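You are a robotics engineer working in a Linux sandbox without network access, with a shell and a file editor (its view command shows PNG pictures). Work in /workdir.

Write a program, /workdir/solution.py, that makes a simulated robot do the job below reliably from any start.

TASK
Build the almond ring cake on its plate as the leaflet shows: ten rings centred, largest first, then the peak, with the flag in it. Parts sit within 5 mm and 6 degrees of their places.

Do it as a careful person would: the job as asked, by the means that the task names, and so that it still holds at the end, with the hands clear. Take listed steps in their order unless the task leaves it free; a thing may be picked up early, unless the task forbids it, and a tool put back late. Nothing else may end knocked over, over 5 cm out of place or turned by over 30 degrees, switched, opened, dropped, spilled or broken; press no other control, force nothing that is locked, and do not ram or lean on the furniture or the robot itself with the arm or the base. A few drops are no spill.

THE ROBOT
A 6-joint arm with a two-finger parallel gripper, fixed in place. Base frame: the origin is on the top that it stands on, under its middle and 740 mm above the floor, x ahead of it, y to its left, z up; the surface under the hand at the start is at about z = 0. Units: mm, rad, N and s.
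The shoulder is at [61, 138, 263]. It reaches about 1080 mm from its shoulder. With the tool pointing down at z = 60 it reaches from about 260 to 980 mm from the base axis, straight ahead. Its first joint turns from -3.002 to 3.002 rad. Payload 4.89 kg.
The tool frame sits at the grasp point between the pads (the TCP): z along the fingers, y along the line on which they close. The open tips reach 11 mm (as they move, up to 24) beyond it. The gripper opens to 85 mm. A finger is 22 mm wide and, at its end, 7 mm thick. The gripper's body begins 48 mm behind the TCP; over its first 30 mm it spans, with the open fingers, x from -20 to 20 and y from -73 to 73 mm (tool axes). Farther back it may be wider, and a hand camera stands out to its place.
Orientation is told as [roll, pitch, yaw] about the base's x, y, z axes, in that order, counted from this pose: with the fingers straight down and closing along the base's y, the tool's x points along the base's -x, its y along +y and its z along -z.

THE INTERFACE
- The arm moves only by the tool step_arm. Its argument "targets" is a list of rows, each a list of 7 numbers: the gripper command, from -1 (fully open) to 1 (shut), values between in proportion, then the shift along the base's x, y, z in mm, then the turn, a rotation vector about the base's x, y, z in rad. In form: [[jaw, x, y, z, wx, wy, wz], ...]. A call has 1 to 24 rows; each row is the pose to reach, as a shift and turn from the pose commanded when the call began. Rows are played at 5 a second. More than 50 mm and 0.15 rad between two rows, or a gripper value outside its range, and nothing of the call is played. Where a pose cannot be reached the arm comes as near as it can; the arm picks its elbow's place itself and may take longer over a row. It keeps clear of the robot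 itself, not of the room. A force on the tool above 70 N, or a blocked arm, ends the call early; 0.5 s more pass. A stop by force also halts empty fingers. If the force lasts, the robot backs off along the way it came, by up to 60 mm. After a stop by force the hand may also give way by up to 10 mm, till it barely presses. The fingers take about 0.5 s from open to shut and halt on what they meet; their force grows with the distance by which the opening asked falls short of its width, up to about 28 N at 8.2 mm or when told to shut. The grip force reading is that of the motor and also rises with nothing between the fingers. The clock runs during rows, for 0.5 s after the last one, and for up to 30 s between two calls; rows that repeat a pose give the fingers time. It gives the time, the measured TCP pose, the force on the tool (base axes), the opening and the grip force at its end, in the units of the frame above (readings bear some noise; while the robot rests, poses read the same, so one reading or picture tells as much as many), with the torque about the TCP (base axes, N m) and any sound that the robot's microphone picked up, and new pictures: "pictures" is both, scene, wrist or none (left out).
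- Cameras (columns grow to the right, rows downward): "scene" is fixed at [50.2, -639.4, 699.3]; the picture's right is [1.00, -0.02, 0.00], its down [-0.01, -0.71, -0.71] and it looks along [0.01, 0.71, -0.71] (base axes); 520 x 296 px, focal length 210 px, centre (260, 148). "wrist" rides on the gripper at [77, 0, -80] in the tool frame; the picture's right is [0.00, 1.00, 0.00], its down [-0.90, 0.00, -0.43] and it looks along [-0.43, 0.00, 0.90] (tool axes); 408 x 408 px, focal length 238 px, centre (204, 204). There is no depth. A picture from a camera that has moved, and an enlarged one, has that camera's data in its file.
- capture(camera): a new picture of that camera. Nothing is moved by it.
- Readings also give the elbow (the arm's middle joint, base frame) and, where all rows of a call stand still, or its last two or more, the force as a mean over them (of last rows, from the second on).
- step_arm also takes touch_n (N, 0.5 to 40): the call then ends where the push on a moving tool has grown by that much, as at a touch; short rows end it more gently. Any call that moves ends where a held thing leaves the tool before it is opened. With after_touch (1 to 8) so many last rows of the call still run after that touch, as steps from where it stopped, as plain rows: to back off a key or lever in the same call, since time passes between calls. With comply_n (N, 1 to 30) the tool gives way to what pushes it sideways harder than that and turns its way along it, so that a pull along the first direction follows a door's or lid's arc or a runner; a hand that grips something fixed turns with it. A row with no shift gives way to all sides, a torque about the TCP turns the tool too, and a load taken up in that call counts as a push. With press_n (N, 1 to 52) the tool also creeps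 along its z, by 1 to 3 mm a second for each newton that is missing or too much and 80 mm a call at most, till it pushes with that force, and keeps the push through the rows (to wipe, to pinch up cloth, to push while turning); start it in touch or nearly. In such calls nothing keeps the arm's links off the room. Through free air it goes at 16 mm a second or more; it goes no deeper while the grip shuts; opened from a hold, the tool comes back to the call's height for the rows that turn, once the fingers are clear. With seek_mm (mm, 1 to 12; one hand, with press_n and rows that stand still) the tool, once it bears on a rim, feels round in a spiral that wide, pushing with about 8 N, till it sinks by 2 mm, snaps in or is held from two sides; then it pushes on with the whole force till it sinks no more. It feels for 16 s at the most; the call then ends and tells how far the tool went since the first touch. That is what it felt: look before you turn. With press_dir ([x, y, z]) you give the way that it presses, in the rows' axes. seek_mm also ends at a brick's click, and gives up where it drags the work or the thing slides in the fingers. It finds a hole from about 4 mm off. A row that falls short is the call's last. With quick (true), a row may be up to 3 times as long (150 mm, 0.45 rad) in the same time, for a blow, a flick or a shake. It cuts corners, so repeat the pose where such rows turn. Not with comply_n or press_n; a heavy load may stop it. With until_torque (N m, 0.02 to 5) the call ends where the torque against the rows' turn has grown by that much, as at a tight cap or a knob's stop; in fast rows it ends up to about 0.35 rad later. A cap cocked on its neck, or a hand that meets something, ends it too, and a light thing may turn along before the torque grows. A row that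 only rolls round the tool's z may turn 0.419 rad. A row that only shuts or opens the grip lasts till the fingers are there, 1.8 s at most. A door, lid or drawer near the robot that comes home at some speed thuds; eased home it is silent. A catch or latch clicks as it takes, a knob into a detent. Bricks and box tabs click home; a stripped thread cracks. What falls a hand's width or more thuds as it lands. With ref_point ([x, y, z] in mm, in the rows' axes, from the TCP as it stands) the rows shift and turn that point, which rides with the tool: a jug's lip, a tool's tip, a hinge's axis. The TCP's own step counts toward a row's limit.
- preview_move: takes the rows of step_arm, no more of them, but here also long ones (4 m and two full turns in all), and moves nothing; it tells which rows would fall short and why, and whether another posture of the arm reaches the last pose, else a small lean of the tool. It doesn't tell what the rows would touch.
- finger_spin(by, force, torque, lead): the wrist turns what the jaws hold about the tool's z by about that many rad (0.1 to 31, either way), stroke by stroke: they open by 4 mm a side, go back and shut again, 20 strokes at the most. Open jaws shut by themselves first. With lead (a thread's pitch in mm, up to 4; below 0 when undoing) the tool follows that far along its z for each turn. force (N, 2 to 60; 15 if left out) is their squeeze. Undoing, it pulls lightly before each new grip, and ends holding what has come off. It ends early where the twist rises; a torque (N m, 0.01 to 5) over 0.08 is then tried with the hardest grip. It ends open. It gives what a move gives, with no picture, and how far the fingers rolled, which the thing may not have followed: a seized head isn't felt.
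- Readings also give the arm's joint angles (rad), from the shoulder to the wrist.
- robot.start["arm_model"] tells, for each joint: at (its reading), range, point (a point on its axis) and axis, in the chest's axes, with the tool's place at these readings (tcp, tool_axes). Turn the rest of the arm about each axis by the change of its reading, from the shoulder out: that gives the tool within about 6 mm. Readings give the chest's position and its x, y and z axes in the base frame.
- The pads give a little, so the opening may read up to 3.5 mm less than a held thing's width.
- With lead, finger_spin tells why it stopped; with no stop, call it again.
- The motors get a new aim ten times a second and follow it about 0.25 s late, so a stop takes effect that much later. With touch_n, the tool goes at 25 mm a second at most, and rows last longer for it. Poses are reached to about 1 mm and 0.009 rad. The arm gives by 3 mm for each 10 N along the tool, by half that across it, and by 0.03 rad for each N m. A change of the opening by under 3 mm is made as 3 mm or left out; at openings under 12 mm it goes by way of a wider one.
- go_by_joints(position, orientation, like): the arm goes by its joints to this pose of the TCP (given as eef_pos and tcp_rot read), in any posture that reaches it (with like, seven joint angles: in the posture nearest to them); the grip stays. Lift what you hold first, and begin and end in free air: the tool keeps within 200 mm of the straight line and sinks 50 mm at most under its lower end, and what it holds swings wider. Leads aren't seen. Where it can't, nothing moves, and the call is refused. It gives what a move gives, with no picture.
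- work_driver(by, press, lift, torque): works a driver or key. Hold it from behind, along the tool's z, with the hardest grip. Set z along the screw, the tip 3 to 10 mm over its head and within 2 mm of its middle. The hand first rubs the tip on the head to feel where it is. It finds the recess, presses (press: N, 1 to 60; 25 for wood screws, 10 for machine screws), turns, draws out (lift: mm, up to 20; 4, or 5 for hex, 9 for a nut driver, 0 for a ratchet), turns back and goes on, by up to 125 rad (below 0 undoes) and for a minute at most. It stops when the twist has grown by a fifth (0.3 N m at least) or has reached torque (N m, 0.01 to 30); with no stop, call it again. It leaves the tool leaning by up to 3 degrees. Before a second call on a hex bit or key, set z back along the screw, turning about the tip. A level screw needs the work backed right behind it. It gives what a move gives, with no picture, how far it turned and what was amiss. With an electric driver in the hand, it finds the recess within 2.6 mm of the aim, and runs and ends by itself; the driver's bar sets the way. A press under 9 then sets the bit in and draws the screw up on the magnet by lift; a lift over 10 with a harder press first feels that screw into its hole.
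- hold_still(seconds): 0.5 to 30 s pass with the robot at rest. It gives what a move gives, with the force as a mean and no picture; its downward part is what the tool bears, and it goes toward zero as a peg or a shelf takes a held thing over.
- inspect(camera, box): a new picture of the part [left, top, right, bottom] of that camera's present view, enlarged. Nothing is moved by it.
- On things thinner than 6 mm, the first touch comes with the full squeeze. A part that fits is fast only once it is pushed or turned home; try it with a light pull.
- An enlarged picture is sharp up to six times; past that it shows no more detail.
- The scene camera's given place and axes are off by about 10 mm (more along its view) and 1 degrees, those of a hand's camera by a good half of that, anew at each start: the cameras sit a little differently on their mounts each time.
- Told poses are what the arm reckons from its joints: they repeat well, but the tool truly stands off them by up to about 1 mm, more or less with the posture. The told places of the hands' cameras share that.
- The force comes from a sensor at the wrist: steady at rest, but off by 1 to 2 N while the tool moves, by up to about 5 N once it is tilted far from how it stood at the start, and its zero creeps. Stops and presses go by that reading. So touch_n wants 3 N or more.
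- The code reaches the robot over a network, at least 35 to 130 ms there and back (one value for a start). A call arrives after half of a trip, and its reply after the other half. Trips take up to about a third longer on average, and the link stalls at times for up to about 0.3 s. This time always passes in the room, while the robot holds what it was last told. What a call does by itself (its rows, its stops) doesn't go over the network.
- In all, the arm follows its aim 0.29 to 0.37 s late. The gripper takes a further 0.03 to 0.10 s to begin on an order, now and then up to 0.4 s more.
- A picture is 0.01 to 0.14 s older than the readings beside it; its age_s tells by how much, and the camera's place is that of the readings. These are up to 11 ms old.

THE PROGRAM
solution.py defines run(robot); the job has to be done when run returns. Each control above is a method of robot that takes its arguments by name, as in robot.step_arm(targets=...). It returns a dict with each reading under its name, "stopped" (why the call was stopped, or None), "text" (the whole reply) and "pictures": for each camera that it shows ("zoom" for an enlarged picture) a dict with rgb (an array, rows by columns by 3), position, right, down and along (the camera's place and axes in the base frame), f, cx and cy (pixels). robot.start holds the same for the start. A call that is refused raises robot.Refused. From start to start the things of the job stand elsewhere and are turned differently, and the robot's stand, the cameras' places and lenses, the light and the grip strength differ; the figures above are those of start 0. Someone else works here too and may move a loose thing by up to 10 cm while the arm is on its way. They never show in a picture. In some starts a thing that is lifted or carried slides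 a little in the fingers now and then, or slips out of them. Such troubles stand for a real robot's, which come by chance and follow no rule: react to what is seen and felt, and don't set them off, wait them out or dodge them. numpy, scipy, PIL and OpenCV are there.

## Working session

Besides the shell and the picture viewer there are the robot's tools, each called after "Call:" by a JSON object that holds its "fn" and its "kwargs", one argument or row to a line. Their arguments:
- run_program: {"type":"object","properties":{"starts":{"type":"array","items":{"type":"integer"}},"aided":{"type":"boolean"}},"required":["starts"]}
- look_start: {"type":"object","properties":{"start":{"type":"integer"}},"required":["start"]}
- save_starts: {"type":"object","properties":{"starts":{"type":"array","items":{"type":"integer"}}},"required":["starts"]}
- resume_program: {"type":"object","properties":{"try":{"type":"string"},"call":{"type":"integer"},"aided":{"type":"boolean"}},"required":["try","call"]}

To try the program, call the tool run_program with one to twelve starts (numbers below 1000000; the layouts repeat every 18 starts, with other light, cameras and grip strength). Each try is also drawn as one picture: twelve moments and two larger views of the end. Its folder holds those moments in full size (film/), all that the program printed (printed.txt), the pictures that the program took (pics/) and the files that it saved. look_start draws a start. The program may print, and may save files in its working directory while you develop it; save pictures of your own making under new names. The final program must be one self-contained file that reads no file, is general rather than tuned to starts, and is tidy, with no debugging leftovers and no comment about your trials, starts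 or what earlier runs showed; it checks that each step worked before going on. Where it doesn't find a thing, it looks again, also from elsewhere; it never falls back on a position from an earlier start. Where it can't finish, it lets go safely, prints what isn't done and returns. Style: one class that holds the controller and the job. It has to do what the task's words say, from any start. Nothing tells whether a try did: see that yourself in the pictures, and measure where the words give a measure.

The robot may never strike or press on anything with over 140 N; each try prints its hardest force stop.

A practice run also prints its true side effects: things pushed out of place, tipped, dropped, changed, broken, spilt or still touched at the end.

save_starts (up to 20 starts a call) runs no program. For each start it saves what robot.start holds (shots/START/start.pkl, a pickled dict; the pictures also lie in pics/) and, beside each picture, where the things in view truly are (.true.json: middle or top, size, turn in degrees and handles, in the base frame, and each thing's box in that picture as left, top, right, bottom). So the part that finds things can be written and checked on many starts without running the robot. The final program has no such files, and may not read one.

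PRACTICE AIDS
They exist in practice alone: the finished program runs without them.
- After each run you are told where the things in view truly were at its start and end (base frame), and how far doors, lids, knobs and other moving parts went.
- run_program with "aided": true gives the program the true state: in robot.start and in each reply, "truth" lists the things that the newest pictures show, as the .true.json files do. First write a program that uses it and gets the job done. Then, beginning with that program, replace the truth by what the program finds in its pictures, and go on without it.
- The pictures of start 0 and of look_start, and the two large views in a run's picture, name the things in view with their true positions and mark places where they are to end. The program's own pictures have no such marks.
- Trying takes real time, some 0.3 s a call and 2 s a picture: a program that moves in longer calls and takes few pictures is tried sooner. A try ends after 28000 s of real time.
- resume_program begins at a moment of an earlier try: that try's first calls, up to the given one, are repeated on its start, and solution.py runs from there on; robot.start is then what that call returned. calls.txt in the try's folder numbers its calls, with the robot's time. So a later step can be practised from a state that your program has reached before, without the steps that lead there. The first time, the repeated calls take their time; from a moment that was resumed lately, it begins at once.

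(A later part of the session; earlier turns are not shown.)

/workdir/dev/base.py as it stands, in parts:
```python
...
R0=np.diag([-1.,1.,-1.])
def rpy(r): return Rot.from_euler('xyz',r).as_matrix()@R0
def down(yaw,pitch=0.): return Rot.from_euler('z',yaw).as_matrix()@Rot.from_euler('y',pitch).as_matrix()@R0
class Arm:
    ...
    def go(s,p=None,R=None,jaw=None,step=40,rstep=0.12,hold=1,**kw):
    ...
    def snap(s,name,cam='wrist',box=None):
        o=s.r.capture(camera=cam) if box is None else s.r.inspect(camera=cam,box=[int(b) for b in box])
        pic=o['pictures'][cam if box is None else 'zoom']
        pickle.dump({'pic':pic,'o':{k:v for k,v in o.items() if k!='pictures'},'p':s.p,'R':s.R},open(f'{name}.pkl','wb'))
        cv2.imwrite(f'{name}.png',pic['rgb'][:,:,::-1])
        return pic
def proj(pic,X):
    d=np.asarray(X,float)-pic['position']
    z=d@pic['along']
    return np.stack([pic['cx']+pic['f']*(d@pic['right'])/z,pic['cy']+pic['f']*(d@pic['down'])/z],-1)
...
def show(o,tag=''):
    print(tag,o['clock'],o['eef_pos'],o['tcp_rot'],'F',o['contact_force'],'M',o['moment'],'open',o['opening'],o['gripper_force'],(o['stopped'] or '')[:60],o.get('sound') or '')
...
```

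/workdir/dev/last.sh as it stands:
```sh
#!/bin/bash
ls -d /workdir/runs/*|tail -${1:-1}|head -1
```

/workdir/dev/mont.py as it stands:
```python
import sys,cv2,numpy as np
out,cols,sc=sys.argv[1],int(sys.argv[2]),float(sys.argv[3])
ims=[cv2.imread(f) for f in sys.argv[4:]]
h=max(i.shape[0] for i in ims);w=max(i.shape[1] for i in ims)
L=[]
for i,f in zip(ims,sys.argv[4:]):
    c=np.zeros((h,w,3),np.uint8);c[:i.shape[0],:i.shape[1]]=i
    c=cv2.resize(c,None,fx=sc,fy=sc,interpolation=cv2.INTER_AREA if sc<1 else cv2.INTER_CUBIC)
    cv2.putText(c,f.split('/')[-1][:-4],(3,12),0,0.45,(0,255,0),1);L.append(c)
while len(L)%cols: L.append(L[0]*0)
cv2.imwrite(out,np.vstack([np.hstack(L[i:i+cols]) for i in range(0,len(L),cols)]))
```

Call:
{"fn": "run_program", "kwargs": {
  "starts": [0],
  "aided": true
}}

```text
start 0: the program ran to its end; ended at 72 s after 65 calls; force stops 0; side effects: none; picture: runs/005_start0/film.png
truly, at the start (base frame, mm): footed cake plate middle [650.0, -73.0, 15.0], turned 145.0 degrees; almond ring middle [408.0, -377.0, 16.0], turned -41.0 degrees; almond ring middle [942.0, 152.0, 16.0], turned 44.0 degrees; almond ring middle [240.0, -252.0, 16.0], turned 47.0 degrees; almond ring middle [555.0, -284.0, 16.0], turned -117.0 degrees; almond ring middle [822.0, 17.0, 16.0], turned 44.0 degrees; almond ring middle [811.0, 315.0, 16.0], turned 44.0 degrees; almond ring middle [774.0, 172.0, 16.0], turned 44.0 degrees; almond ring middle [398.0, -192.0, 16.0], turned -77.0 degrees; almond ring middle [329.0, -86.0, 16.0], turned -51.0 degrees; almond ring middle [725.0, 81.0, 16.0], turned 44.0 degrees; almond peak middle [841.0, 221.0, 21.0], turned -151.0 degrees; cake flag middle [677.0, 128.0, 12.0], turned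 -127.0 degrees; ring cake leaflet middle [414.0, 235.0, 133.0], turned 37.0 degrees; right cooling board middle [816.0, 164.0, 14.0], turned 44.0 degrees
truly, at the end (base frame, mm): footed cake plate middle [650.0, -73.0, 15.0], turned 145.0 degrees; almond ring middle [650.0, -71.0, 38.0], turned -41.0 degrees; almond ring middle [942.0, 152.0, 16.0], turned 44.0 degrees; almond ring middle [649.0, -72.0, 54.0], turned 49.0 degrees; almond ring middle [555.0, -284.0, 16.0], turned -117.0 degrees; almond ring middle [822.0, 17.0, 16.0], turned 44.0 degrees; almond ring middle [811.0, 315.0, 16.0], turned 44.0 degrees; almond ring middle [774.0, 172.0, 16.0], turned 44.0 degrees; almond ring middle [398.0, -192.0, 16.0], turned -77.0 degrees; almond ring middle [329.0, -86.0, 16.0], turned -51.0 degrees; almond ring middle [725.0, 81.0, 16.0], turned 44.0 degrees; cake flag middle [677.0, 128.0, 12.0], turned -127.0 degrees; left cooling board middle [414.0, -237.0, 4.0], turned 45.0 degrees; right cooling board middle [816.0, 164.0, 14.0], turned 44.0 degrees; ring cake leaflet middle [415.0, 235.0, 133.0], turned 37.0 degrees
0.1, -0.6] M [-0.07, -0.03, 0.02] open 17.3 23.1  
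touch 30.7 [650.5, -132.3, 55.9] [-0.002, 0.0, 0.0] F [0.2, 0.3, 1.3] M [-0.09, 0.04, 0.02] open 17.3 23.5 stopped in row 10: the force on the tool changed by as much  
 31.8 [650.5, -132.2, 55.9] [-0.002, 0.0, 0.002] F [0.0, 0.4, 0.4] M [-0.08, -0.03, 0.01] open 17.3 23.6  
   truth [([650.0, -71.0, 38.0], -41.0, 0, [30.0, 46.0])]
open 33.7 [650.4, -132.2, 55.8] [-0.002, 0.0, 0.002] F [-0.1, 0.2, 0.8] M [-0.03, -0.01, 0.01] open 32.4 0.1  
   truth [([650.0, -71.0, 38.0], -41.0, 0, [30.0, 46.0])]
   truth [([415.0, 235.0, 133.0], 37.0, 0, [0.0, 265.0])]
   truth [([240.0, -252.0, 16.0], 47.0, 0, [8.0, 24.0])]
   truth [([240.0, -252.0, 16.0], 47.0, 0, [8.0, 24.0])]
down 45.4 [239.1, -301.5, 33.5] [-0.002, 0.0, 0.0] F [0.0, 0.0, 0.5] M [0.0, -0.01, 0.0] open 40.0 0.0  
close 25 46.9 [239.1, -301.5, 33.5] [-0.002, 0.0, 0.0] F [0.0, -0.4, 0.7] M [0.05, 0.0, 0.01] open 25.2 0.0  
close 22 48.2 [239.1, -301.5, 33.5] [-0.002, 0.0, 0.0] F [0.2, -0.2, 0.8] M [0.02, 0.02, 0.01] open 22.0 0.1  
close 19 49.5 [239.1, -301.5, 33.5] [-0.002, 0.0, 0.0] F [-0.2, -0.4, 0.8] M [0.02, -0.02, 0.02] open 19.3 0.4  
close 16 50.8 [239.1, -301.5, 33.5] [-0.002, 0.0, 0.0] F [-0.2, -0.3, 0.8] M [0.02, -0.02, 0.01] open 18.4 6.0  
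close 13 52.5 [239.0, -301.5, 33.6] [-0.002, 0.0, 0.0] F [-0.1, 0.2, 0.5] M [-0.05, 0.01, 0.01] open 17.6 14.4  
close 10 53.9 [239.1, -301.4, 33.5] [-0.003, 0.0, 0.0] F [-0.2, 0.8, 0.6] M [-0.14, -0.02, 0.0] open 17.3 23.3  
lift 56.3 [239.4, -301.4, 99.8] [0.002, 0.0, 0.0] F [-0.1, -0.1, -1.2] M [-0.03, 0.0, -0.01] open 17.3 23.4  
   truth [([239.0, -250.0, 83.0], 49.0, 1, [74.0, 91.0])]
over 61.5 [650.0, -122.6, 119.6] [0.002, 0.0, 0.0] F [0.2, -0.2, -0.8] M [-0.03, 0.02, 0.0] open 17.3 23.3  
   truth [([649.0, -72.0, 103.0], 49.0, 0, [94.0, 111.0])]
over 63.5 [650.0, -122.5, 86.2] [0.002, 0.0, 0.0] F [-0.3, -0.3, -0.1] M [0.0, -0.05, 0.02] open 17.3 23.4  
touch 66.0 [649.9, -122.6, 71.1] [0.002, 0.0, 0.0] F [0.2, 0.2, 1.2] M [-0.07, 0.0, 0.01] open 17.3 23.9 stopped in row 10: the force on the tool changed by as much  
 67.1 [649.8, -122.6, 71.2] [0.004, 0.0, 0.0] F [-0.2, 0.2, 1.1] M [-0.06, 0.04, 0.02] open 17.3 23.4  
   truth [([649.0, -72.0, 54.0], 49.0, 0, [46.0, 62.0])]
open 69.1 [649.9, -122.6, 71.2] [0.004, 0.0, 0.0] F [-0.2, 0.3, 0.4] M [-0.05, -0.03, 0.02] open 31.7 0.0  
   truth [([649.0, -72.0, 54.0], 49.0, 0, [46.0, 62.0])]
   truth [([415.0, 235.0, 133.0], 37.0, 0, [0.0, 265.0])]
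```

```bash
cd /workdir; d=$(dev/last.sh); head -24 $d/printed.txt | cut -c1-200; cd $d; python3 ../../dev/mont.py ../../dev/m.png 4 0.8 pre139.png held0139.png held1139.png heldscene139.png held2139.png held3139.png placed139.png held1119.png heldscene119.png held2119.png held3119.png placed119.png
```

```text
   truth [([408.0, -377.0, 16.0], -41.0, 0, [8.0, 24.0])]
   truth [([408.0, -377.0, 16.0], -41.0, 0, [8.0, 24.0])]
down 10.6 [407.8, -436.6, 33.7] [0.0, 0.0, 0.002] F [-0.7, 0.0, 0.6] M [0.0, -0.11, 0.02] open 40.9 0.1  
close 25 12.2 [407.8, -436.6, 33.7] [0.0, 0.0, 0.002] F [-0.4, -0.5, 0.6] M [0.08, -0.05, 0.01] open 24.8 0.1  
close 22 13.5 [407.8, -436.6, 33.6] [0.0, 0.0, 0.002] F [-0.3, -0.3, 0.6] M [0.03, -0.03, 0.01] open 22.0 0.0  
close 19 14.8 [407.8, -436.7, 33.7] [0.0, 0.0, 0.002] F [0.1, -0.9, 0.7] M [0.05, 0.01, 0.02] open 18.7 0.0  
close 16 16.1 [407.8, -436.7, 33.7] [-0.001, 0.0, 0.002] F [-0.1, -0.6, 0.3] M [0.05, 0.01, 0.02] open 18.0 4.8  
close 13 17.6 [407.8, -436.7, 33.7] [-0.001, 0.0, 0.002] F [0.1, -0.6, 0.8] M [0.01, 0.02, 0.0] open 17.6 14.5  
close 10 18.9 [407.8, -436.7, 33.8] [-0.001, 0.0, 0.0] F [0.1, -0.5, 0.8] M [0.01, 0.0, 0.0] open 17.3 24.0  
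lift 21.3 [408.3, -436.5, 99.8] [-0.003, 0.0, 0.002] F [-0.3, -0.1, -1.6] M [-0.04, -0.04, 0.0] open 17.3 24.0  
   truth [([408.0, -376.0, 82.0], -41.0, 0, [74.0, 90.0])]
over 26.1 [650.1, -132.1, 120.1] [-0.003, 0.0, 0.002] F [-0.4, -0.4, -1.5] M [-0.01, -0.08, 0.0] open 17.3 23.6  
   truth [([650.0, -71.0, 102.0], -41.0, 0, [94.0, 110.0])]
over 28.1 [650.0, -132.2, 70.3] [-0.003, 0.0, 0.002] F [-0.3, 0.1, -0.6] M [-0.07, -0.03, 0.02] open 17.3 23.1  
touch 30.7 [650.5, -132.3, 55.9] [-0.002, 0.0, 0.0] F [0.2, 0.3, 1.3] M [-0.09, 0.04, 0.02] open 17.3 23.5 stopped in row 10: the force on the tool changed by as much  
 31.8 [650.5, -132.2, 55.9] [-0.002, 0.0, 0.002] F [0.0, 0.4, 0.4] M [-0.08, -0.03, 0.01] open 17.3 23.6  
   truth [([650.0, -71.0, 38.0], -41.0, 0, [30.0, 46.0])]
open 33.7 [650.4, -132.2, 55.8] [-0.002, 0.0, 0.002] F [-0.1, 0.2, 0.8] M [-0.03, -0.01, 0.01] open 32.4 0.1  
   truth [([650.0, -71.0, 38.0], -41.0, 0, [30.0, 46.0])]
   truth [([415.0, 235.0, 133.0], 37.0, 0, [0.0, 265.0])]
   truth [([240.0, -252.0, 16.0], 47.0, 0, [8.0, 24.0])]
   truth [([240.0, -252.0, 16.0], 47.0, 0, [8.0, 24.0])]
down 45.4 [239.1, -301.5, 33.5] [-0.002, 0.0, 0.0] F [0.0, 0.0, 0.5] M [0.0, -0.01, 0.0] open 40.0 0.0  
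close 25 46.9 [239.1, -301.5, 33.5] [-0.002, 0.0, 0.0] F [0.0, -0.4, 0.7] M [0.05, 0.0, 0.01] open 25.2 0.0  
```

View /workdir/dev/m.png

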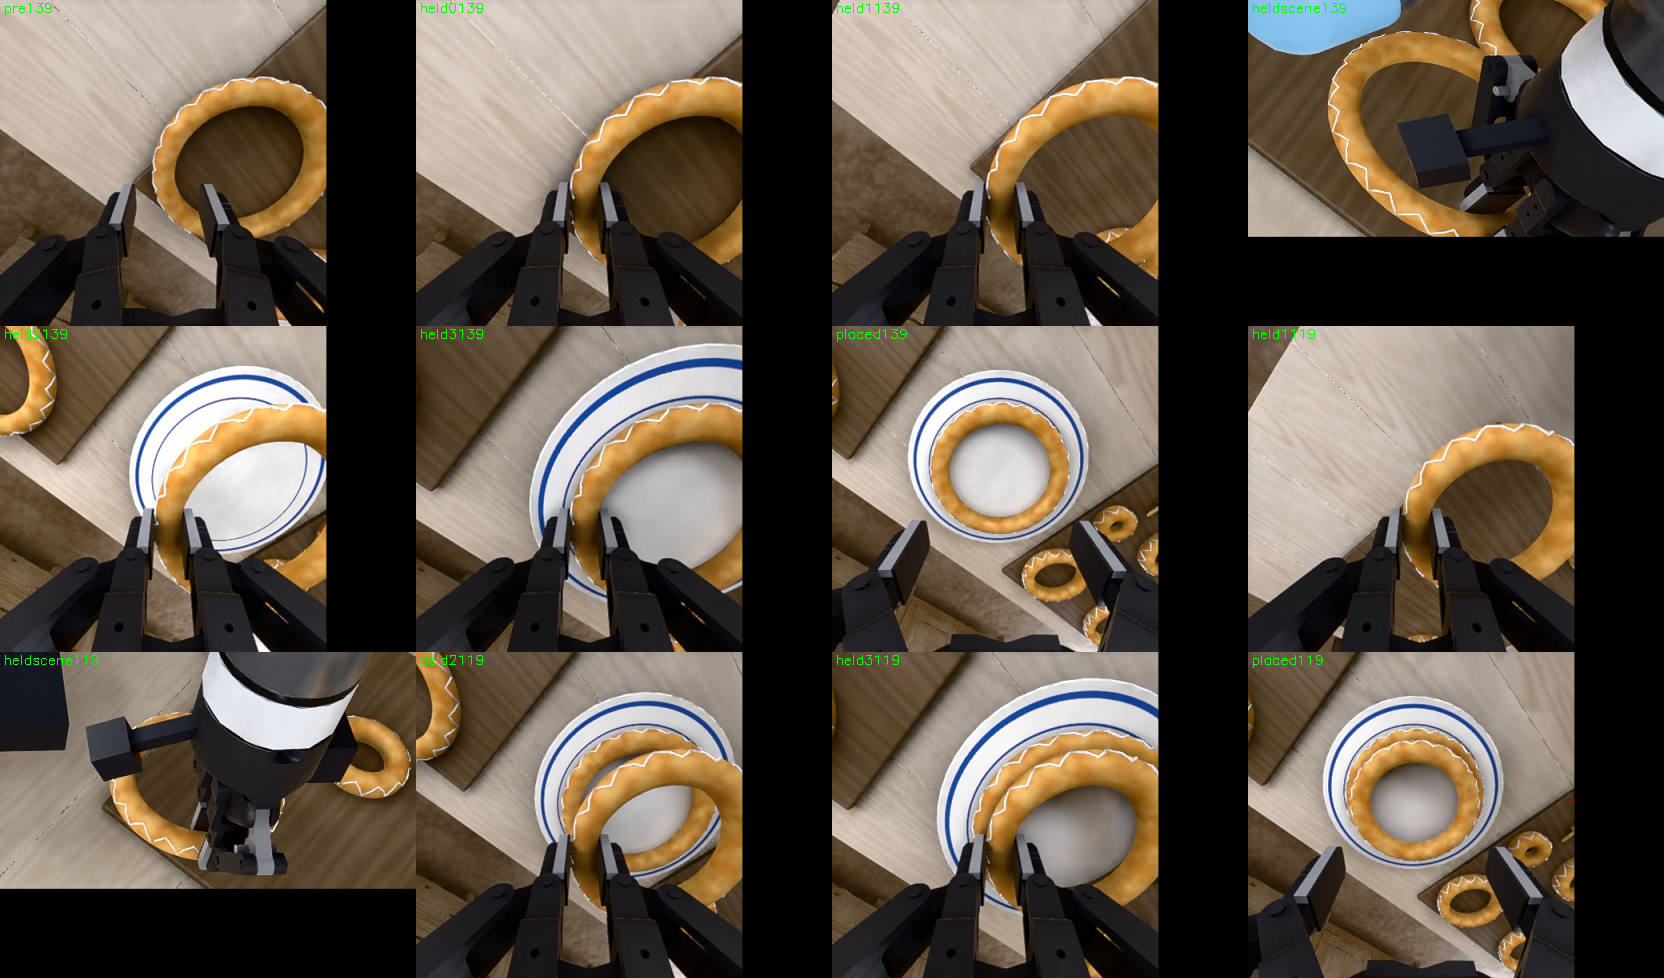

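```bash
cd /workdir; cat >> dev/base.py <<'E'
CAM=np.array([77.,0,-80]); ALONG=np.array([-0.4292,0,0.9032])
def view(a,target,dist,yaw,pitch=0.,roll=0.,tilt=0.,**kw):
    R=Rot.from_euler('z',yaw).as_matrix()@Rot.from_euler('y',pitch).as_matrix()@Rot.from_euler('x',roll).as_matrix()@R0
    d=Rot.from_euler('y',-tilt).apply(ALONG)
    p=np.asarray(target,float)-R@(CAM+d*dist)
    return a.go(p,R,**kw)
def zoom(a,name,X,half):
    pic=a.snap(name); u=proj(pic,X); return a.snap(name+'z',box=[u[0]-half,u[1]-half,u[0]+half,u[1]+half])
E
cat dev/base.py > solution.py; cat >> solution.py <<'E'
def run(robot):
    a=Arm(robot)
    a.go([650,-50,350])
    P=[650,-73,30]
    for i,(d,yaw,pitch,roll,t) in enumerate([(330,0,0,0,-0.2),(220,0,0,0,-0.3),(220,0.9,0,0,-0.3),(220,1.8,0,0,-0.3),(220,2.5,0.3,0,-0.2),(220,1.2,0.43,0,-0.2),(220,-0.5,0.43,0,0.0),(220,-1.4,0,0,-0.3),(220,-2.5,0,0,-0.3),(220,-1.2,0.2,0.4,-0.3),(220,0,0.2,-0.4,-0.3),(260,0,-0.3,0,-0.3)]):
        o=view(a,P,d,yaw,pitch,roll,t,hold=2); show(o,f'cal{i}'); a.snap(f'cal{i}')
    a.go([700,0,250],down(0))
    F=[677,128,12]
    view(a,F,150,0,0.43,0,-0.3,hold=2); zoom(a,'flagA',F,65)
    view(a,F,150,0.9,-0.2,0,-0.3,hold=2); zoom(a,'flagB',F,65)
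    view(a,F,150,2.4,-0.3,0,-0.3,hold=2); zoom(a,'flagC',F,65)
    view(a,F,150,1.2,0.2,0,-0.3,hold=2); zoom(a,'flagD',F,65)
    K=[841,221,21]
    view(a,K,150,0.2,0.2,0,-0.2,hold=2); zoom(a,'peakA',K,40)
    view(a,K,150,0.2,-0.6,0,-0.3,hold=2); zoom(a,'peakB',K,40)
    view(a,K,150,0.2,-0.3,0,-0.3,hold=2); zoom(a,'peakC',K,40)
    a.go([700,0,300],down(0))
    a.go([600,50,420],down(0)); a.snap('leafA')
    a.go([520,120,450],down(1.2)); a.snap('leafB')
    a.go([560,60,400],down(2.3)); a.snap('leafC')
    a.go([600,20,330],down(2.3,-0.4)); a.snap('leafD')
    a.go([400,240,500],down(1.2,0.4)); a.snap('leafE')
    a.go([500,-150,400],down(0))
    for n,c in (('r69',[398,-192,16]),('r109',[555,-284,16])):
        view(a,c,170,0,0.43,0,-0.2,hold=2); zoom(a,n+'A',c,90)
        view(a,c,170,0,0.0,0,-0.2,hold=2); zoom(a,n+'B',c,90)
        view(a,c,170,0,-0.6,0,-0.3,hold=2); zoom(a,n+'C',c,90)
E
```

```text
(no output)
```

Call:
{"fn": "run_program", "kwargs": {
  "starts": [0]
}}

```text
start 0: the program ran to its end; ended at 95 s after 77 calls; force stops 0; side effects: none; picture: runs/006_start0/film.png
truly, at the start (base frame, mm): footed cake plate middle [650.0, -73.0, 15.0], turned 145.0 degrees; almond ring middle [408.0, -377.0, 16.0], turned -41.0 degrees; almond ring middle [942.0, 152.0, 16.0], turned 44.0 degrees; almond ring middle [240.0, -252.0, 16.0], turned 47.0 degrees; almond ring middle [555.0, -284.0, 16.0], turned -117.0 degrees; almond ring middle [822.0, 17.0, 16.0], turned 44.0 degrees; almond ring middle [811.0, 315.0, 16.0], turned 44.0 degrees; almond ring middle [774.0, 172.0, 16.0], turned 44.0 degrees; almond ring middle [398.0, -192.0, 16.0], turned -77.0 degrees; almond ring middle [329.0, -86.0, 16.0], turned -51.0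 degrees; almond ring middle [725.0, 81.0, 16.0], turned 44.0 degrees; almond peak middle [841.0, 221.0, 21.0], turned -151.0 degrees; cake flag middle [677.0, 128.0, 12.0], turned -127.0 degrees; ring cake leaflet middle [414.0, 235.0, 133.0], turned 37.0 degrees; right cooling board middle [816.0, 164.0, 14.0], turned 44.0 degrees
truly, at the end (base frame, mm): footed cake plate middle [650.0, -73.0, 15.0], turned 145.0 degrees; almond ring middle [408.0, -377.0, 16.0], turned -41.0 degrees; almond ring middle [942.0, 152.0, 16.0], turned 44.0 degrees; almond ring middle [240.0, -252.0, 16.0], turned 47.0 degrees; almond ring middle [555.0, -284.0, 16.0], turned -117.0 degrees; almond ring middle [822.0, 17.0, 16.0], turned 44.0 degrees; almond ring middle [811.0, 315.0, 16.0], turned 44.0 degrees; almond ring middle [774.0, 172.0, 16.0], turned 44.0 degrees; almond ring middle [398.0, -192.0, 16.0], turned -77.0 degrees; almond peak middle [841.0, 221.0, 21.0], turned -151.0 degrees; left cooling board middle [414.0, -237.0, 4.0], turned 45.0 degrees
cal0 3.6 [647.5, -73.2, 270.6] [0.0, 0.0, 0.002] F [-0.2, 0.1, 0.7] M [-0.02, -0.02, 0.01] open 85.1 0.1  
cal1 5.4 [695.5, -72.7, 167.9] [0.0, 0.0, 0.002] F [-0.8, -0.2, 0.6] M [0.03, -0.12, 0.01] open 85.1 0.0  
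cal2 8.2 [678.5, -37.3, 167.9] [-0.002, 0.0, 0.897] F [-0.1, -0.3, 0.4] M [0.05, -0.02, 0.0] open 85.1 0.1  
cal3 11.1 [639.6, -28.4, 167.7] [-0.005, -0.002, 1.798] F [0.4, -0.4, 0.5] M [0.06, 0.07, 0.01] open 85.1 0.0  
cal4 13.7 [600.2, -35.3, 150.8] [0.003, 0.302, 2.501] F [0.7, -0.4, 0.6] M [0.09, 0.13, -0.02] open 85.1 0.0  
cal5 17.1 [677.5, -1.1, 141.4] [-0.004, 0.431, 1.199] F [-0.3, -1.7, -0.7] M [0.15, -0.04, -0.03] open 85.1 0.0  
cal6 21.4 [679.7, -88.9, 145.6] [-0.002, 0.429, -0.499] F [-1.1, 0.2, -1.6] M [0.01, -0.09, -0.01] open 85.1 0.1  
cal7 24.4 [657.7, -117.6, 168.2] [-0.002, 0.0, -1.399] F [-0.3, 0.1, -0.2] M [0.0, -0.04, 0.0] open 85.1 0.0  
cal8 27.6 [613.9, -100.1, 168.0] [0.002, 0.002, -2.497] F [0.0, -0.2, -0.1] M [0.02, 0.0, 0.0] open 85.1 0.1  
cal9 31.2 [625.4, -157.1, 145.4] [0.398, 0.201, -1.202] F [-0.1, 1.5, 1.8] M [-0.26, 0.12, -0.06] open 85.1 0.1  
cal10 35.0 [720.1, -19.5, 145.0] [-0.4, 0.199, -0.004] F [-0.5, -1.2, -0.9] M [0.08, -0.07, -0.01] open 85.1 0.1  
cal11 37.5 [636.2, -72.7, 212.1] [-0.002, -0.302, -0.003] F [0.6, 0.6, 1.1] M [-0.06, 0.16, -0.04] open 85.1 0.0
```

```bash
cd /workdir; d=$(dev/last.sh); cd $d; python3 ../../dev/mont.py ../../dev/m.png 5 0.8 flag?z.png peak?z.png leaf?.png r69?z.png cal[0459].png cal11.png
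```

```text
(no output)
```

View /workdir/dev/m.png

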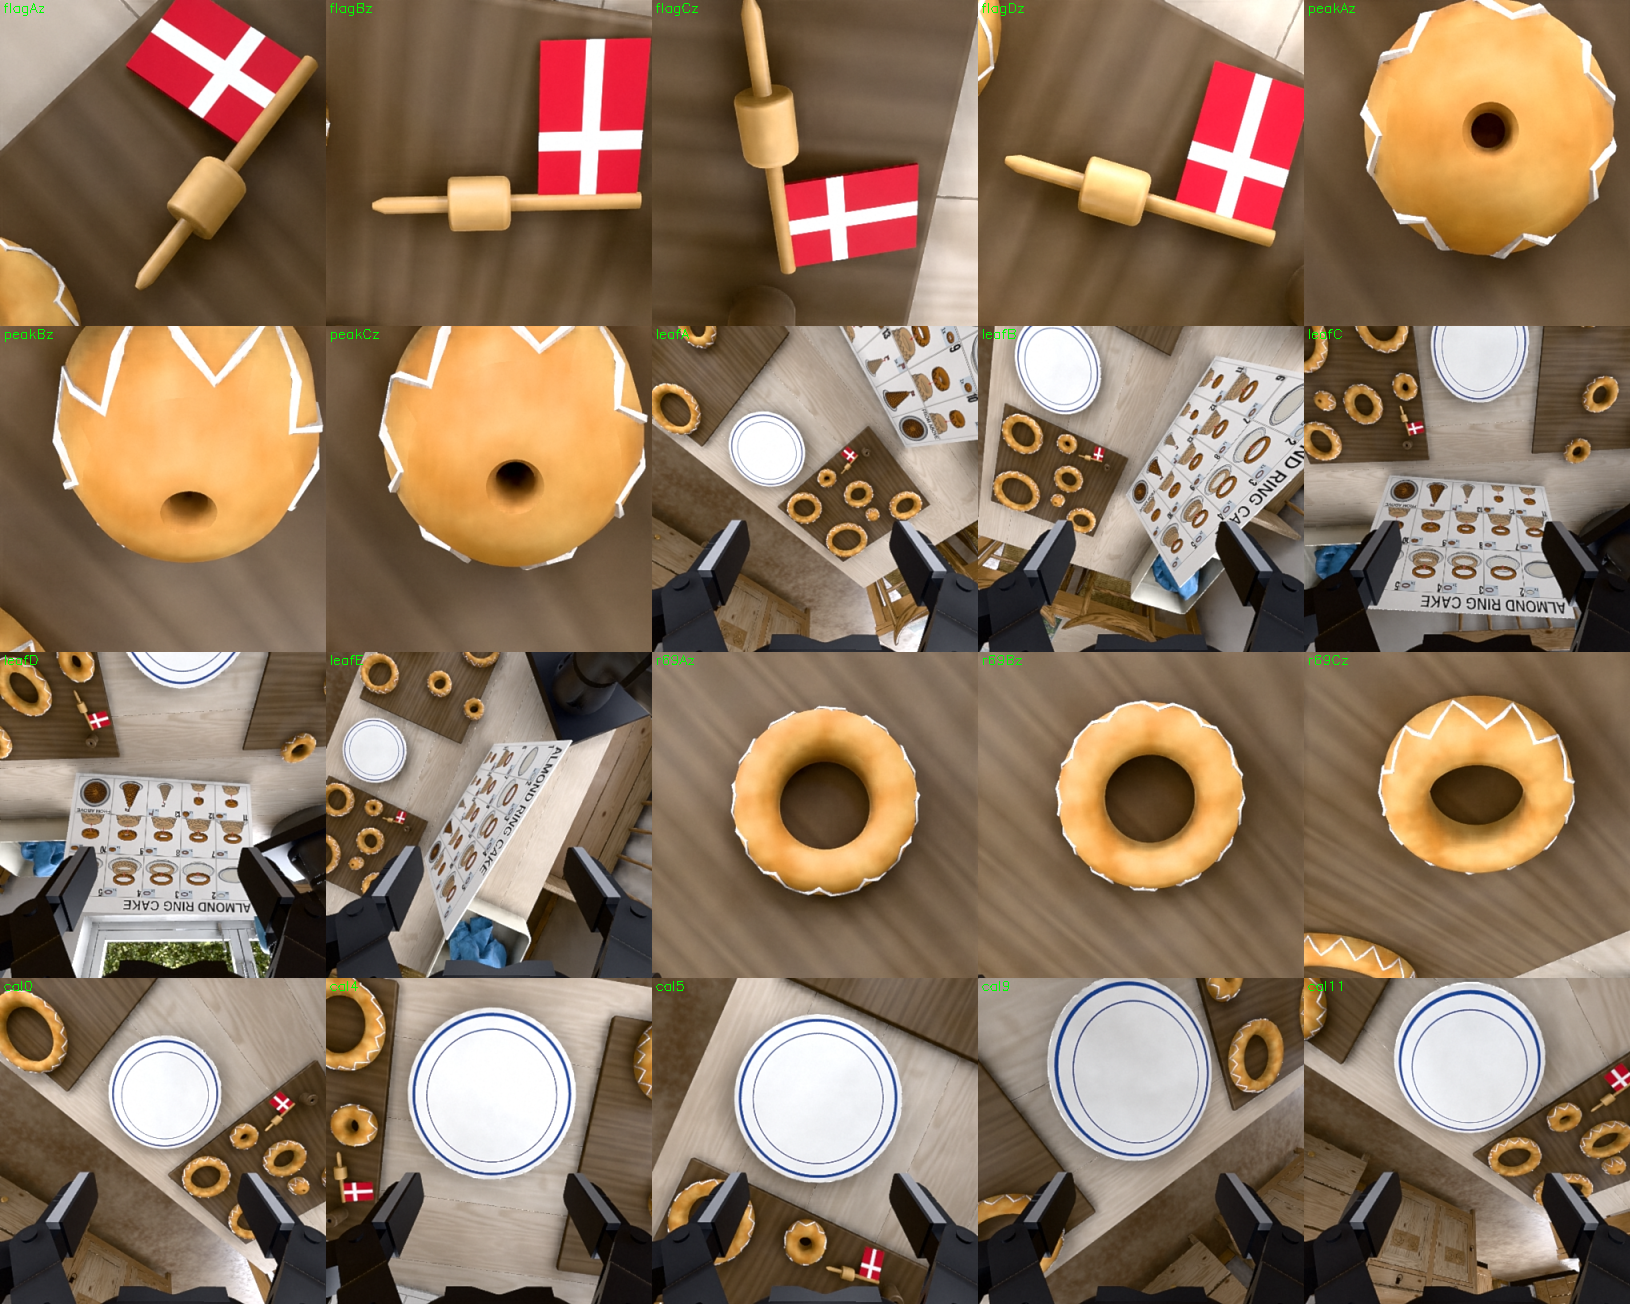

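```bash
cd /workdir; cat > dev/cal1.py <<'E'
import sys; sys.path.insert(0,'dev')
from base import *
from scipy.optimize import least_squares
from scipy.ndimage import map_coordinates as mc, gaussian_filter1d as g1
d='runs/006_start0/'
V=[pickle.load(open(d+f'cal{i}.pkl','rb')) for i in range(12)]
def cam(pic,c):
    M=np.stack([pic['right'],pic['down'],pic['along']],1); u,_,vt=np.linalg.svd(M); M=u@vt
    return pic['position']+M@c[:3], M@Rot.from_rotvec(c[3:6]).as_matrix()
def pr(pic,c,X):
    p,M=cam(pic,c); q=(X-p)@M; n=q[...,:2]/q[...,2:]
    n=n*(1+c[7]*(n**2).sum(-1,keepdims=True))
    return n*pic['f']*(1+c[6])+[pic['cx']-.5+c[8],pic['cy']-.5+c[9]]
def back(pic,c,uv,z):
    p,M=cam(pic,c); n=(uv-[pic['cx']-.5+c[8],pic['cy']-.5+c[9]])/(pic['f']*(1+c[6])); m=n.copy()
    for _ in range(4): m=n/(1+c[7]*(m**2).sum(-1,keepdims=True))
    r=np.concatenate([m,np.ones(m.shape[:-1]+(1,))],-1)@M.T
    return p+r*((z-p[2])/r[...,2:])
th=np.linspace(0,2*np.pi,120,endpoint=False); e=np.stack([np.cos(th),np.sin(th),0*th],1)
c=np.zeros(10); P=np.array([650,-73,30.]); Rr=[87.,71.]
for it,w in enumerate((9,4,4)):
    obs=[]
    for v in V:
        pic=v['pic']; im=pic['rgb'].astype(float); b=im[...,2]-im[...,0]
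        for k,r in enumerate(Rr):
            if it==0 and k: continue
            s=np.arange(-w,w+.01,0.1)
            uv=pr(pic,c,P+e[:,None]*(r+s)[None,:,None])
            pf=mc(b,[uv[...,1],uv[...,0]],order=1,cval=0)
            i=g1(pf,8,axis=1).argmax(1)
            ww=np.clip(pf-np.median(pf.min(1))*0-0.4*pf.max(1,keepdims=True),0,None)
            ss=(ww*s).sum(1)/(ww.sum(1)+1e-9); ok=(pf.max(1)>20)
            obs.append((pic,k,pr(pic,c,P+e*(r+ss)[:,None])[ok]))
    def res(x,free):
        cc=np.zeros(10); cc[free]=x[5:]
        return np.concatenate([np.linalg.norm((back(pic,cc,uv,x[2])-x[:3])[:,:2],axis=1)-x[3+k] for pic,k,uv in obs]+[[1e-3*(x[4]-Rr[1])]])
    for free in ([0,1,2,3,4,5,6,7],[0,1,2,3,4,5,6,7,8,9],[0,1,2,3,4,5]):
        x=least_squares(res,np.r_[P,Rr,c[free]],args=(free,),loss='soft_l1',f_scale=0.3,x_scale=np.r_[np.ones(5),np.array([1,1,1,.01,.01,.01,.01,.01,1,1])[free]])
        print(it,np.round(x.x,4),'mad',np.median(np.abs(x.fun)))
    P=x.x[:3];Rr=x.x[3:5];c[free]=x.x[5:]
for pic,k,uv in obs:
    X=back(pic,c,uv,P[2])[:,:2]
    f=least_squares(lambda y:np.linalg.norm(X-y[:2],axis=1)-y[2],[*P[:2],80],loss='soft_l1',f_scale=.2)
    if k==0: print(np.round(f.x,2),np.round(np.median(abs(f.fun)),3))
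np.save('dev/c0.npy',c)
for v in V[:4]:
    o=v['o'];R=rpy(o['tcp_rot']);pic=v['pic'];print(R.T@(pic['position']-o['eef_pos']),R.T@pic['along'],R.T@pic['right'], pic.get('age_s'))
E
python3 dev/cal1.py
```

```text
0 [ 6.490184e+02 -7.295100e+01  3.025940e+01  8.725720e+01  7.100000e+01
 -2.902400e+00  4.175700e+00  1.949800e+00  9.000000e-04  1.000000e-03
 -5.800000e-03  1.200000e-03 -3.800000e-03] mad 0.07041469507673526
0 [ 6.490193e+02 -7.295130e+01  3.030620e+01  8.741850e+01  7.100000e+01
 -2.845300e+00  4.194700e+00  1.370500e+00  4.700000e-03  3.000000e-04
 -5.900000e-03  1.300000e-03  2.200000e-03 -1.556000e-01 -1.027500e+00] mad 0.06658864320073121
0 [ 6.49020e+02 -7.29567e+01  3.02551e+01  8.73605e+01  7.10000e+01
 -2.88440e+00  4.11980e+00  1.61470e+00  6.00000e-04  1.00000e-03
 -5.90000e-03] mad 0.07993516562632408
1 [ 6.490283e+02 -7.296380e+01  3.032160e+01  8.731430e+01  7.279720e+01
 -2.913800e+00  4.141100e+00  1.868000e+00  6.000000e-04  1.000000e-03
 -5.700000e-03  4.000000e-04 -3.400000e-03] mad 0.07605950663903371
1 [ 6.49029e+02 -7.29640e+01  3.03581e+01  8.74435e+01  7.29268e+01
 -2.88530e+00  4.17960e+00  1.39390e+00  4.50000e-03  5.00000e-04
 -5.80000e-03  5.00000e-04  2.60000e-03 -1.11400e-01 -1.03070e+00] mad 0.07198146004277817
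1 [ 6.49029e+02 -7.29672e+01  3.03193e+01  8.73890e+01  7.28715e+01
 -2.90390e+00  4.16120e+00  1.49370e+00  6.00000e-04  1.00000e-03
 -5.80000e-03] mad 0.07771319128078602
2 [ 6.49028e+02 -7.29640e+01  3.03216e+01  8.73151e+01  7.27980e+01
 -2.91390e+00  4.14130e+00  1.86610e+00  6.00000e-04  1.00000e-03
 -5.70000e-03  4.00000e-04 -3.40000e-03] mad 0.07627251997115536
2 [ 6.490286e+02 -7.296410e+01  3.035860e+01  8.744600e+01  7.292940e+01
 -2.885700e+00  4.180300e+00  1.385500e+00  4.600000e-03  5.000000e-04
 -5.800000e-03  5.000000e-04  2.700000e-03 -1.091000e-01 -1.044500e+00] mad 0.07136430225379797
2 [ 6.490286e+02 -7.296730e+01  3.031930e+01  8.738880e+01  7.287130e+01
 -2.904100e+00  4.161300e+00  1.495100e+00  6.000000e-04  1.000000e-03
 -5.800000e-03] mad 0.07768767091380369
[649.01 -72.96  87.39] 0.051
[649.   -72.9   87.39] 0.042
[648.97 -72.97  87.32] 0.033
[649.11 -72.82  87.38] 0.035
[649.11 -72.92  87.4 ] 0.029
[649.01 -72.91  87.42] 0.023
[649.06 -72.98  87.52] 0.026
[649.07 -73.11  87.45] 0.043
[649.05 -73.01  87.4 ] 0.03
[648.94 -73.04  87.29] 0.036
[648.94 -73.    87.41] 0.027
[648.9  -72.89  87.3 ] 0.023Traceback (most recent call last):
  File "/workdir/dev/cal1.py", line 47, in <module>
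    o=v['o'];R=rpy(o['tcp_rot']);pic=v['pic'];print(R.T@(pic['position']-o['eef_pos']),R.T@pic['along'],R.T@pic['right'], pic.get('age_s'))
                   ~^^^^^^^^^^^
KeyError: 'tcp_rot'
```

```bash
cd /workdir; cat > dev/meas.py <<'E'
import sys; sys.path.insert(0,'dev')
from base import *
from scipy.optimize import least_squares
from scipy.ndimage import map_coordinates as mc, gaussian_filter1d as g1
c=np.load('dev/c0.npy')
def load(n,d='runs/006_start0/'):
    pic=pickle.load(open(d+n+'.pkl','rb'))['pic']
    M=np.stack([pic['right'],pic['down'],pic['along']],1); u,_,vt=np.linalg.svd(M); M=u@vt
    return dict(p=pic['position']+M@c[:3],M=M@Rot.from_rotvec(c[3:6]).as_matrix(),f=pic['f'],c=np.array([pic['cx']-.5,pic['cy']-.5]),rgb=pic['rgb'],raw=pic)
def pr(v,X):
    q=(X-v['p'])@v['M']; return q[...,:2]/q[...,2:]*v['f']+v['c']
def ray(v,uv):
    n=(np.asarray(uv,float)-v['c'])/v['f']; r=np.concatenate([n,np.ones(n.shape[:-1]+(1,))],-1)@v['M'].T
    return r/np.linalg.norm(r,axis=-1,keepdims=True)
def ortho(v,O,ex,ey,w,h,s):
    a,b=np.meshgrid(np.arange(-w,w,1/s),np.arange(-h,h,1/s))
    uv=pr(v,O+a[...,None]*np.array(ex)+b[...,None]*np.array(ey)).astype(np.float32)
    return cv2.remap(v['rgb'],uv[...,0],uv[...,1],cv2.INTER_LINEAR)
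def sil(v,C,prof,n=90):
    th=np.linspace(0,2*np.pi,n,endpoint=False); e=np.stack([np.cos(th),np.sin(th),0*th],1)
    d=v['p']-C; cr=e@d
    ang=np.arctan2(prof[None,:,0]-cr[:,None],d[2]-prof[None,:,1])
    out=[]
    for i,sg in ((ang.argmax(1),1),(ang.argmin(1),-1)):
        X=C+e*prof[i,:1]+np.outer(prof[i,1],[0,0,1]); a=ang[np.arange(n),i]
        N=sg*(e*np.cos(a)[:,None]+np.outer(np.sin(a),[0,0,1])); out.append((X,N))
    return out
def ringprof(D,w,h,p):
    t=np.linspace(0,2*np.pi,400); return np.stack([D/2-w/2+w/2*np.sign(np.cos(t))*abs(np.cos(t))**(2/p),h/2*np.sign(np.sin(t))*abs(np.sin(t))**(2/p)],1)
if __name__=='__main__':
  for nm,C,D in (('r69',[397,-192,16.3],68),('r109',[554,-284,16.3],108)):
    V=[load(nm+k+'z') for k in 'ABC']; print([(v['f'],v['c']) for v in V][0], V[0]['raw'].keys())
    x=np.array([*C,D,18,16,3.]);s=np.arange(-3,3.01,.1)
    for it in range(4):
        obs=[]
        for v in V:
            im=v['rgb'].astype(float); F=im[...,0]-im[...,2]
            for k,(X,N) in enumerate(sil(v,x[:3],ringprof(*x[3:]))):
                uv=pr(v,X[:,None]+N[:,None]*s[None,:,None]); pf=mc(F,[uv[...,1],uv[...,0]],order=1,mode='nearest')
                g=-g1(pf,3,axis=1,order=1); i=g.argmax(1)
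                obs.append((v,k,ray(v,uv[np.arange(len(i)),i])))
        def res(x):
            o=[]
            for v,k,r in obs:
                X,N=sil(v,x[:3],ringprof(*x[3:]))[k]
                o.append(((v['p']+r*np.linalg.norm(X-v['p'],axis=1,keepdims=True)-X)*N).sum(1))
            return np.concatenate(o)
        f=least_squares(res,x,loss='cauchy',f_scale=.15,diff_step=None,x_scale=1); x=f.x
    print(nm,np.round(x,2),np.median(abs(f.fun)),[np.round(np.percentile(r,[10,25,50,75,90]),2) for r in f.fun.reshape(6,-1)])
  v=load('flagAz'); yaw=np.radians(-127)
  ims=[ortho(load(n),np.array([676,128,12.]),[np.cos(yaw),np.sin(yaw),0],[np.sin(yaw),-np.cos(yaw),0],45,45,5) for n in ('flagA','flagAz','flagDz')]
  cv2.imwrite('dev/m.png',np.hstack(ims)[...,::-1])
E
python3 dev/meas.py
```

```text
(539.2, array([205.8, 312.3])) dict_keys(['position', 'right', 'down', 'along', 'f', 'cx', 'cy', 'age_s', 'rgb'])
r69 [ 397.25 -191.7    13.39   69.71   17.09   20.      3.12] 0.10204020789525728 [array([-1.  , -0.48, -0.  ,  0.1 ,  0.2 ]), array([-0.1, -0.1,  0. ,  0. ,  0.1]), array([-1.3, -0.6, -0.2,  0.1,  0.1]), array([-0. , -0. ,  0. ,  0.1,  0.1]), array([-1.34, -0.2 , -0.  ,  0.16,  0.19]), array([-1.1, -0.7, -0.1, -0. ,  0.3])]
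(539.2, array([208. , 312.3])) dict_keys(['position', 'right', 'down', 'along', 'f', 'cx', 'cy', 'age_s', 'rgb'])
r109 [ 554.27 -283.82   14.25  108.4    16.33   13.9     9.41] 0.10076369262946819 [array([-0.41, -0.1 ,  0.1 ,  0.27,  0.5 ]), array([-0.1, -0.1, -0. ,  0. ,  0. ]), array([-0.9 , -0.37, -0.2 ,  0.08,  0.31]), array([-0. , -0. ,  0. ,  0.1,  0.1]), array([-1.8 , -0.2 , -0.  ,  0.2 ,  1.02]), array([-0.91, -0.78, -0.09,  0.01,  0.1 ])]
```

View /workdir/dev/m.png

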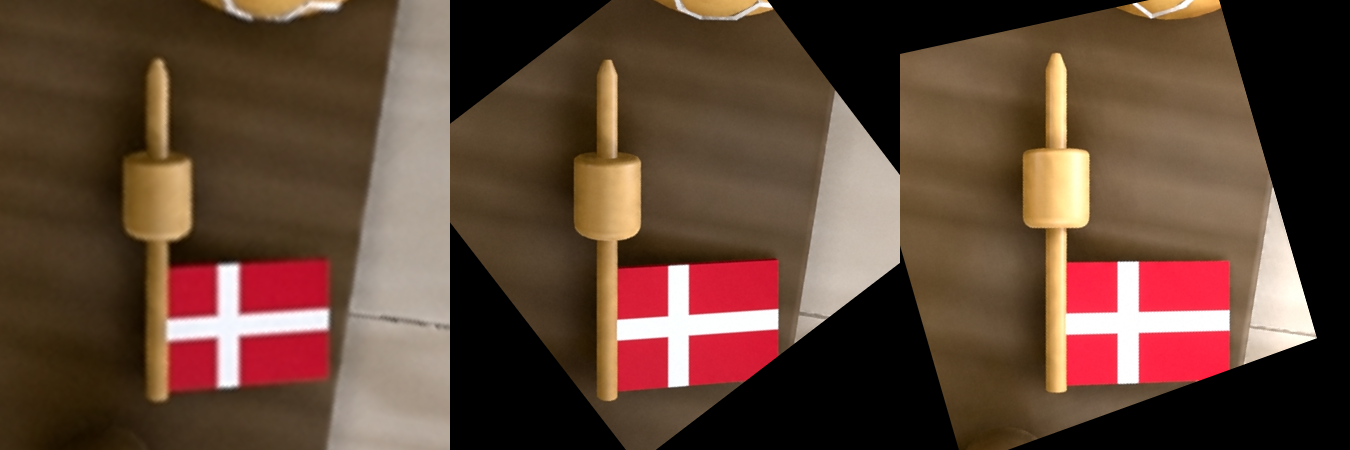

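```bash
cd /workdir; cat > dev/carve.py <<'E'
import sys; sys.path.insert(0,'dev')
from meas import *
def carve(V,C,r0,r1,z0,z1,thr):
    r,z=np.meshgrid(np.arange(r0,r1,.1),np.arange(z1,z0,-.1))
    acc=np.zeros(r.shape)
    for v in V:
        im=v['rgb'].astype(np.float32); F=im[...,0]-im[...,2]; bg=((F<thr)&(im[...,0]<150)).astype(np.float32)
        for t in np.linspace(0,2*np.pi,60,endpoint=False):
            uv=pr(v,np.stack([C[0]+r*np.cos(t),C[1]+r*np.sin(t),z],-1)).astype(np.float32)
            acc+=cv2.remap(bg,uv[...,0],uv[...,1],cv2.INTER_LINEAR)
    im=np.repeat((255*np.exp(-acc/4)).astype(np.uint8)[...,None],3,2)
    for k in range(int(r0),int(r1)):
        if k%2==0: im[:,int((k-r0)*10)]=(0,0,255) if k%10==0 else (200,120,0)
    for k in range(int(z0)+1,int(z1)):
        if k%2==0: im[int((z1-k)*10)]=(0,0,255) if k in(8,24) else (200,120,0)
    return im
a=carve([load('r69'+k+'z') for k in 'ABC'],[397.25,-191.7],10,40,2,38,62)
b=carve([load('r109'+k+'z') for k in 'ABC'],[554.27,-283.82],30,60,2,38,62)
pk=[load('peak'+k+'z') for k in 'ABC']+[load(n,'runs/003_start0/') for n in ('peakz','peak2z')]
# hole centres
rays=[]
for v in pk[:1]+pk[2:4]:
    g=v['rgb'][...,0].astype(float); g=cv2.GaussianBlur(g,(0,0),2); 
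    m=np.zeros(g.shape,np.uint8); u=pr(v,np.array([840,221,33.])); cv2.circle(m,(int(u[0]),int(u[1])),45,1,-1)
    y,x=np.nonzero((g<90)&(m>0)); print(u,x.mean(),y.mean())
p=carve(pk,[840.1,221.2],0,30,2,38,62)
cv2.imwrite('dev/m.png',cv2.resize(np.hstack([a,b,p]),None,fx=1.6,fy=1.6))
O=[ortho(v,np.array([840,221,33.]),[1,0,0],[0,-1,0],8,8,18) for v in pk]
for o in O: o[::18,::18]=255; o[144,:]=(0,255,0);o[:,144]=(0,255,0)
m=cv2.imread('dev/m.png'); o=np.hstack(O)[...,::-1]
cv2.imwrite('dev/m.png',np.vstack([m,o]))
E
python3 dev/carve.py
```

```text
[232.15120841 164.16320543] 232.50857480780604 161.9384979302188
[235.91947105 205.40072463] 236.5342771982116 187.59910581222056
[227.13513437 197.81496626] 228.65501792114696 187.60125448028674
```

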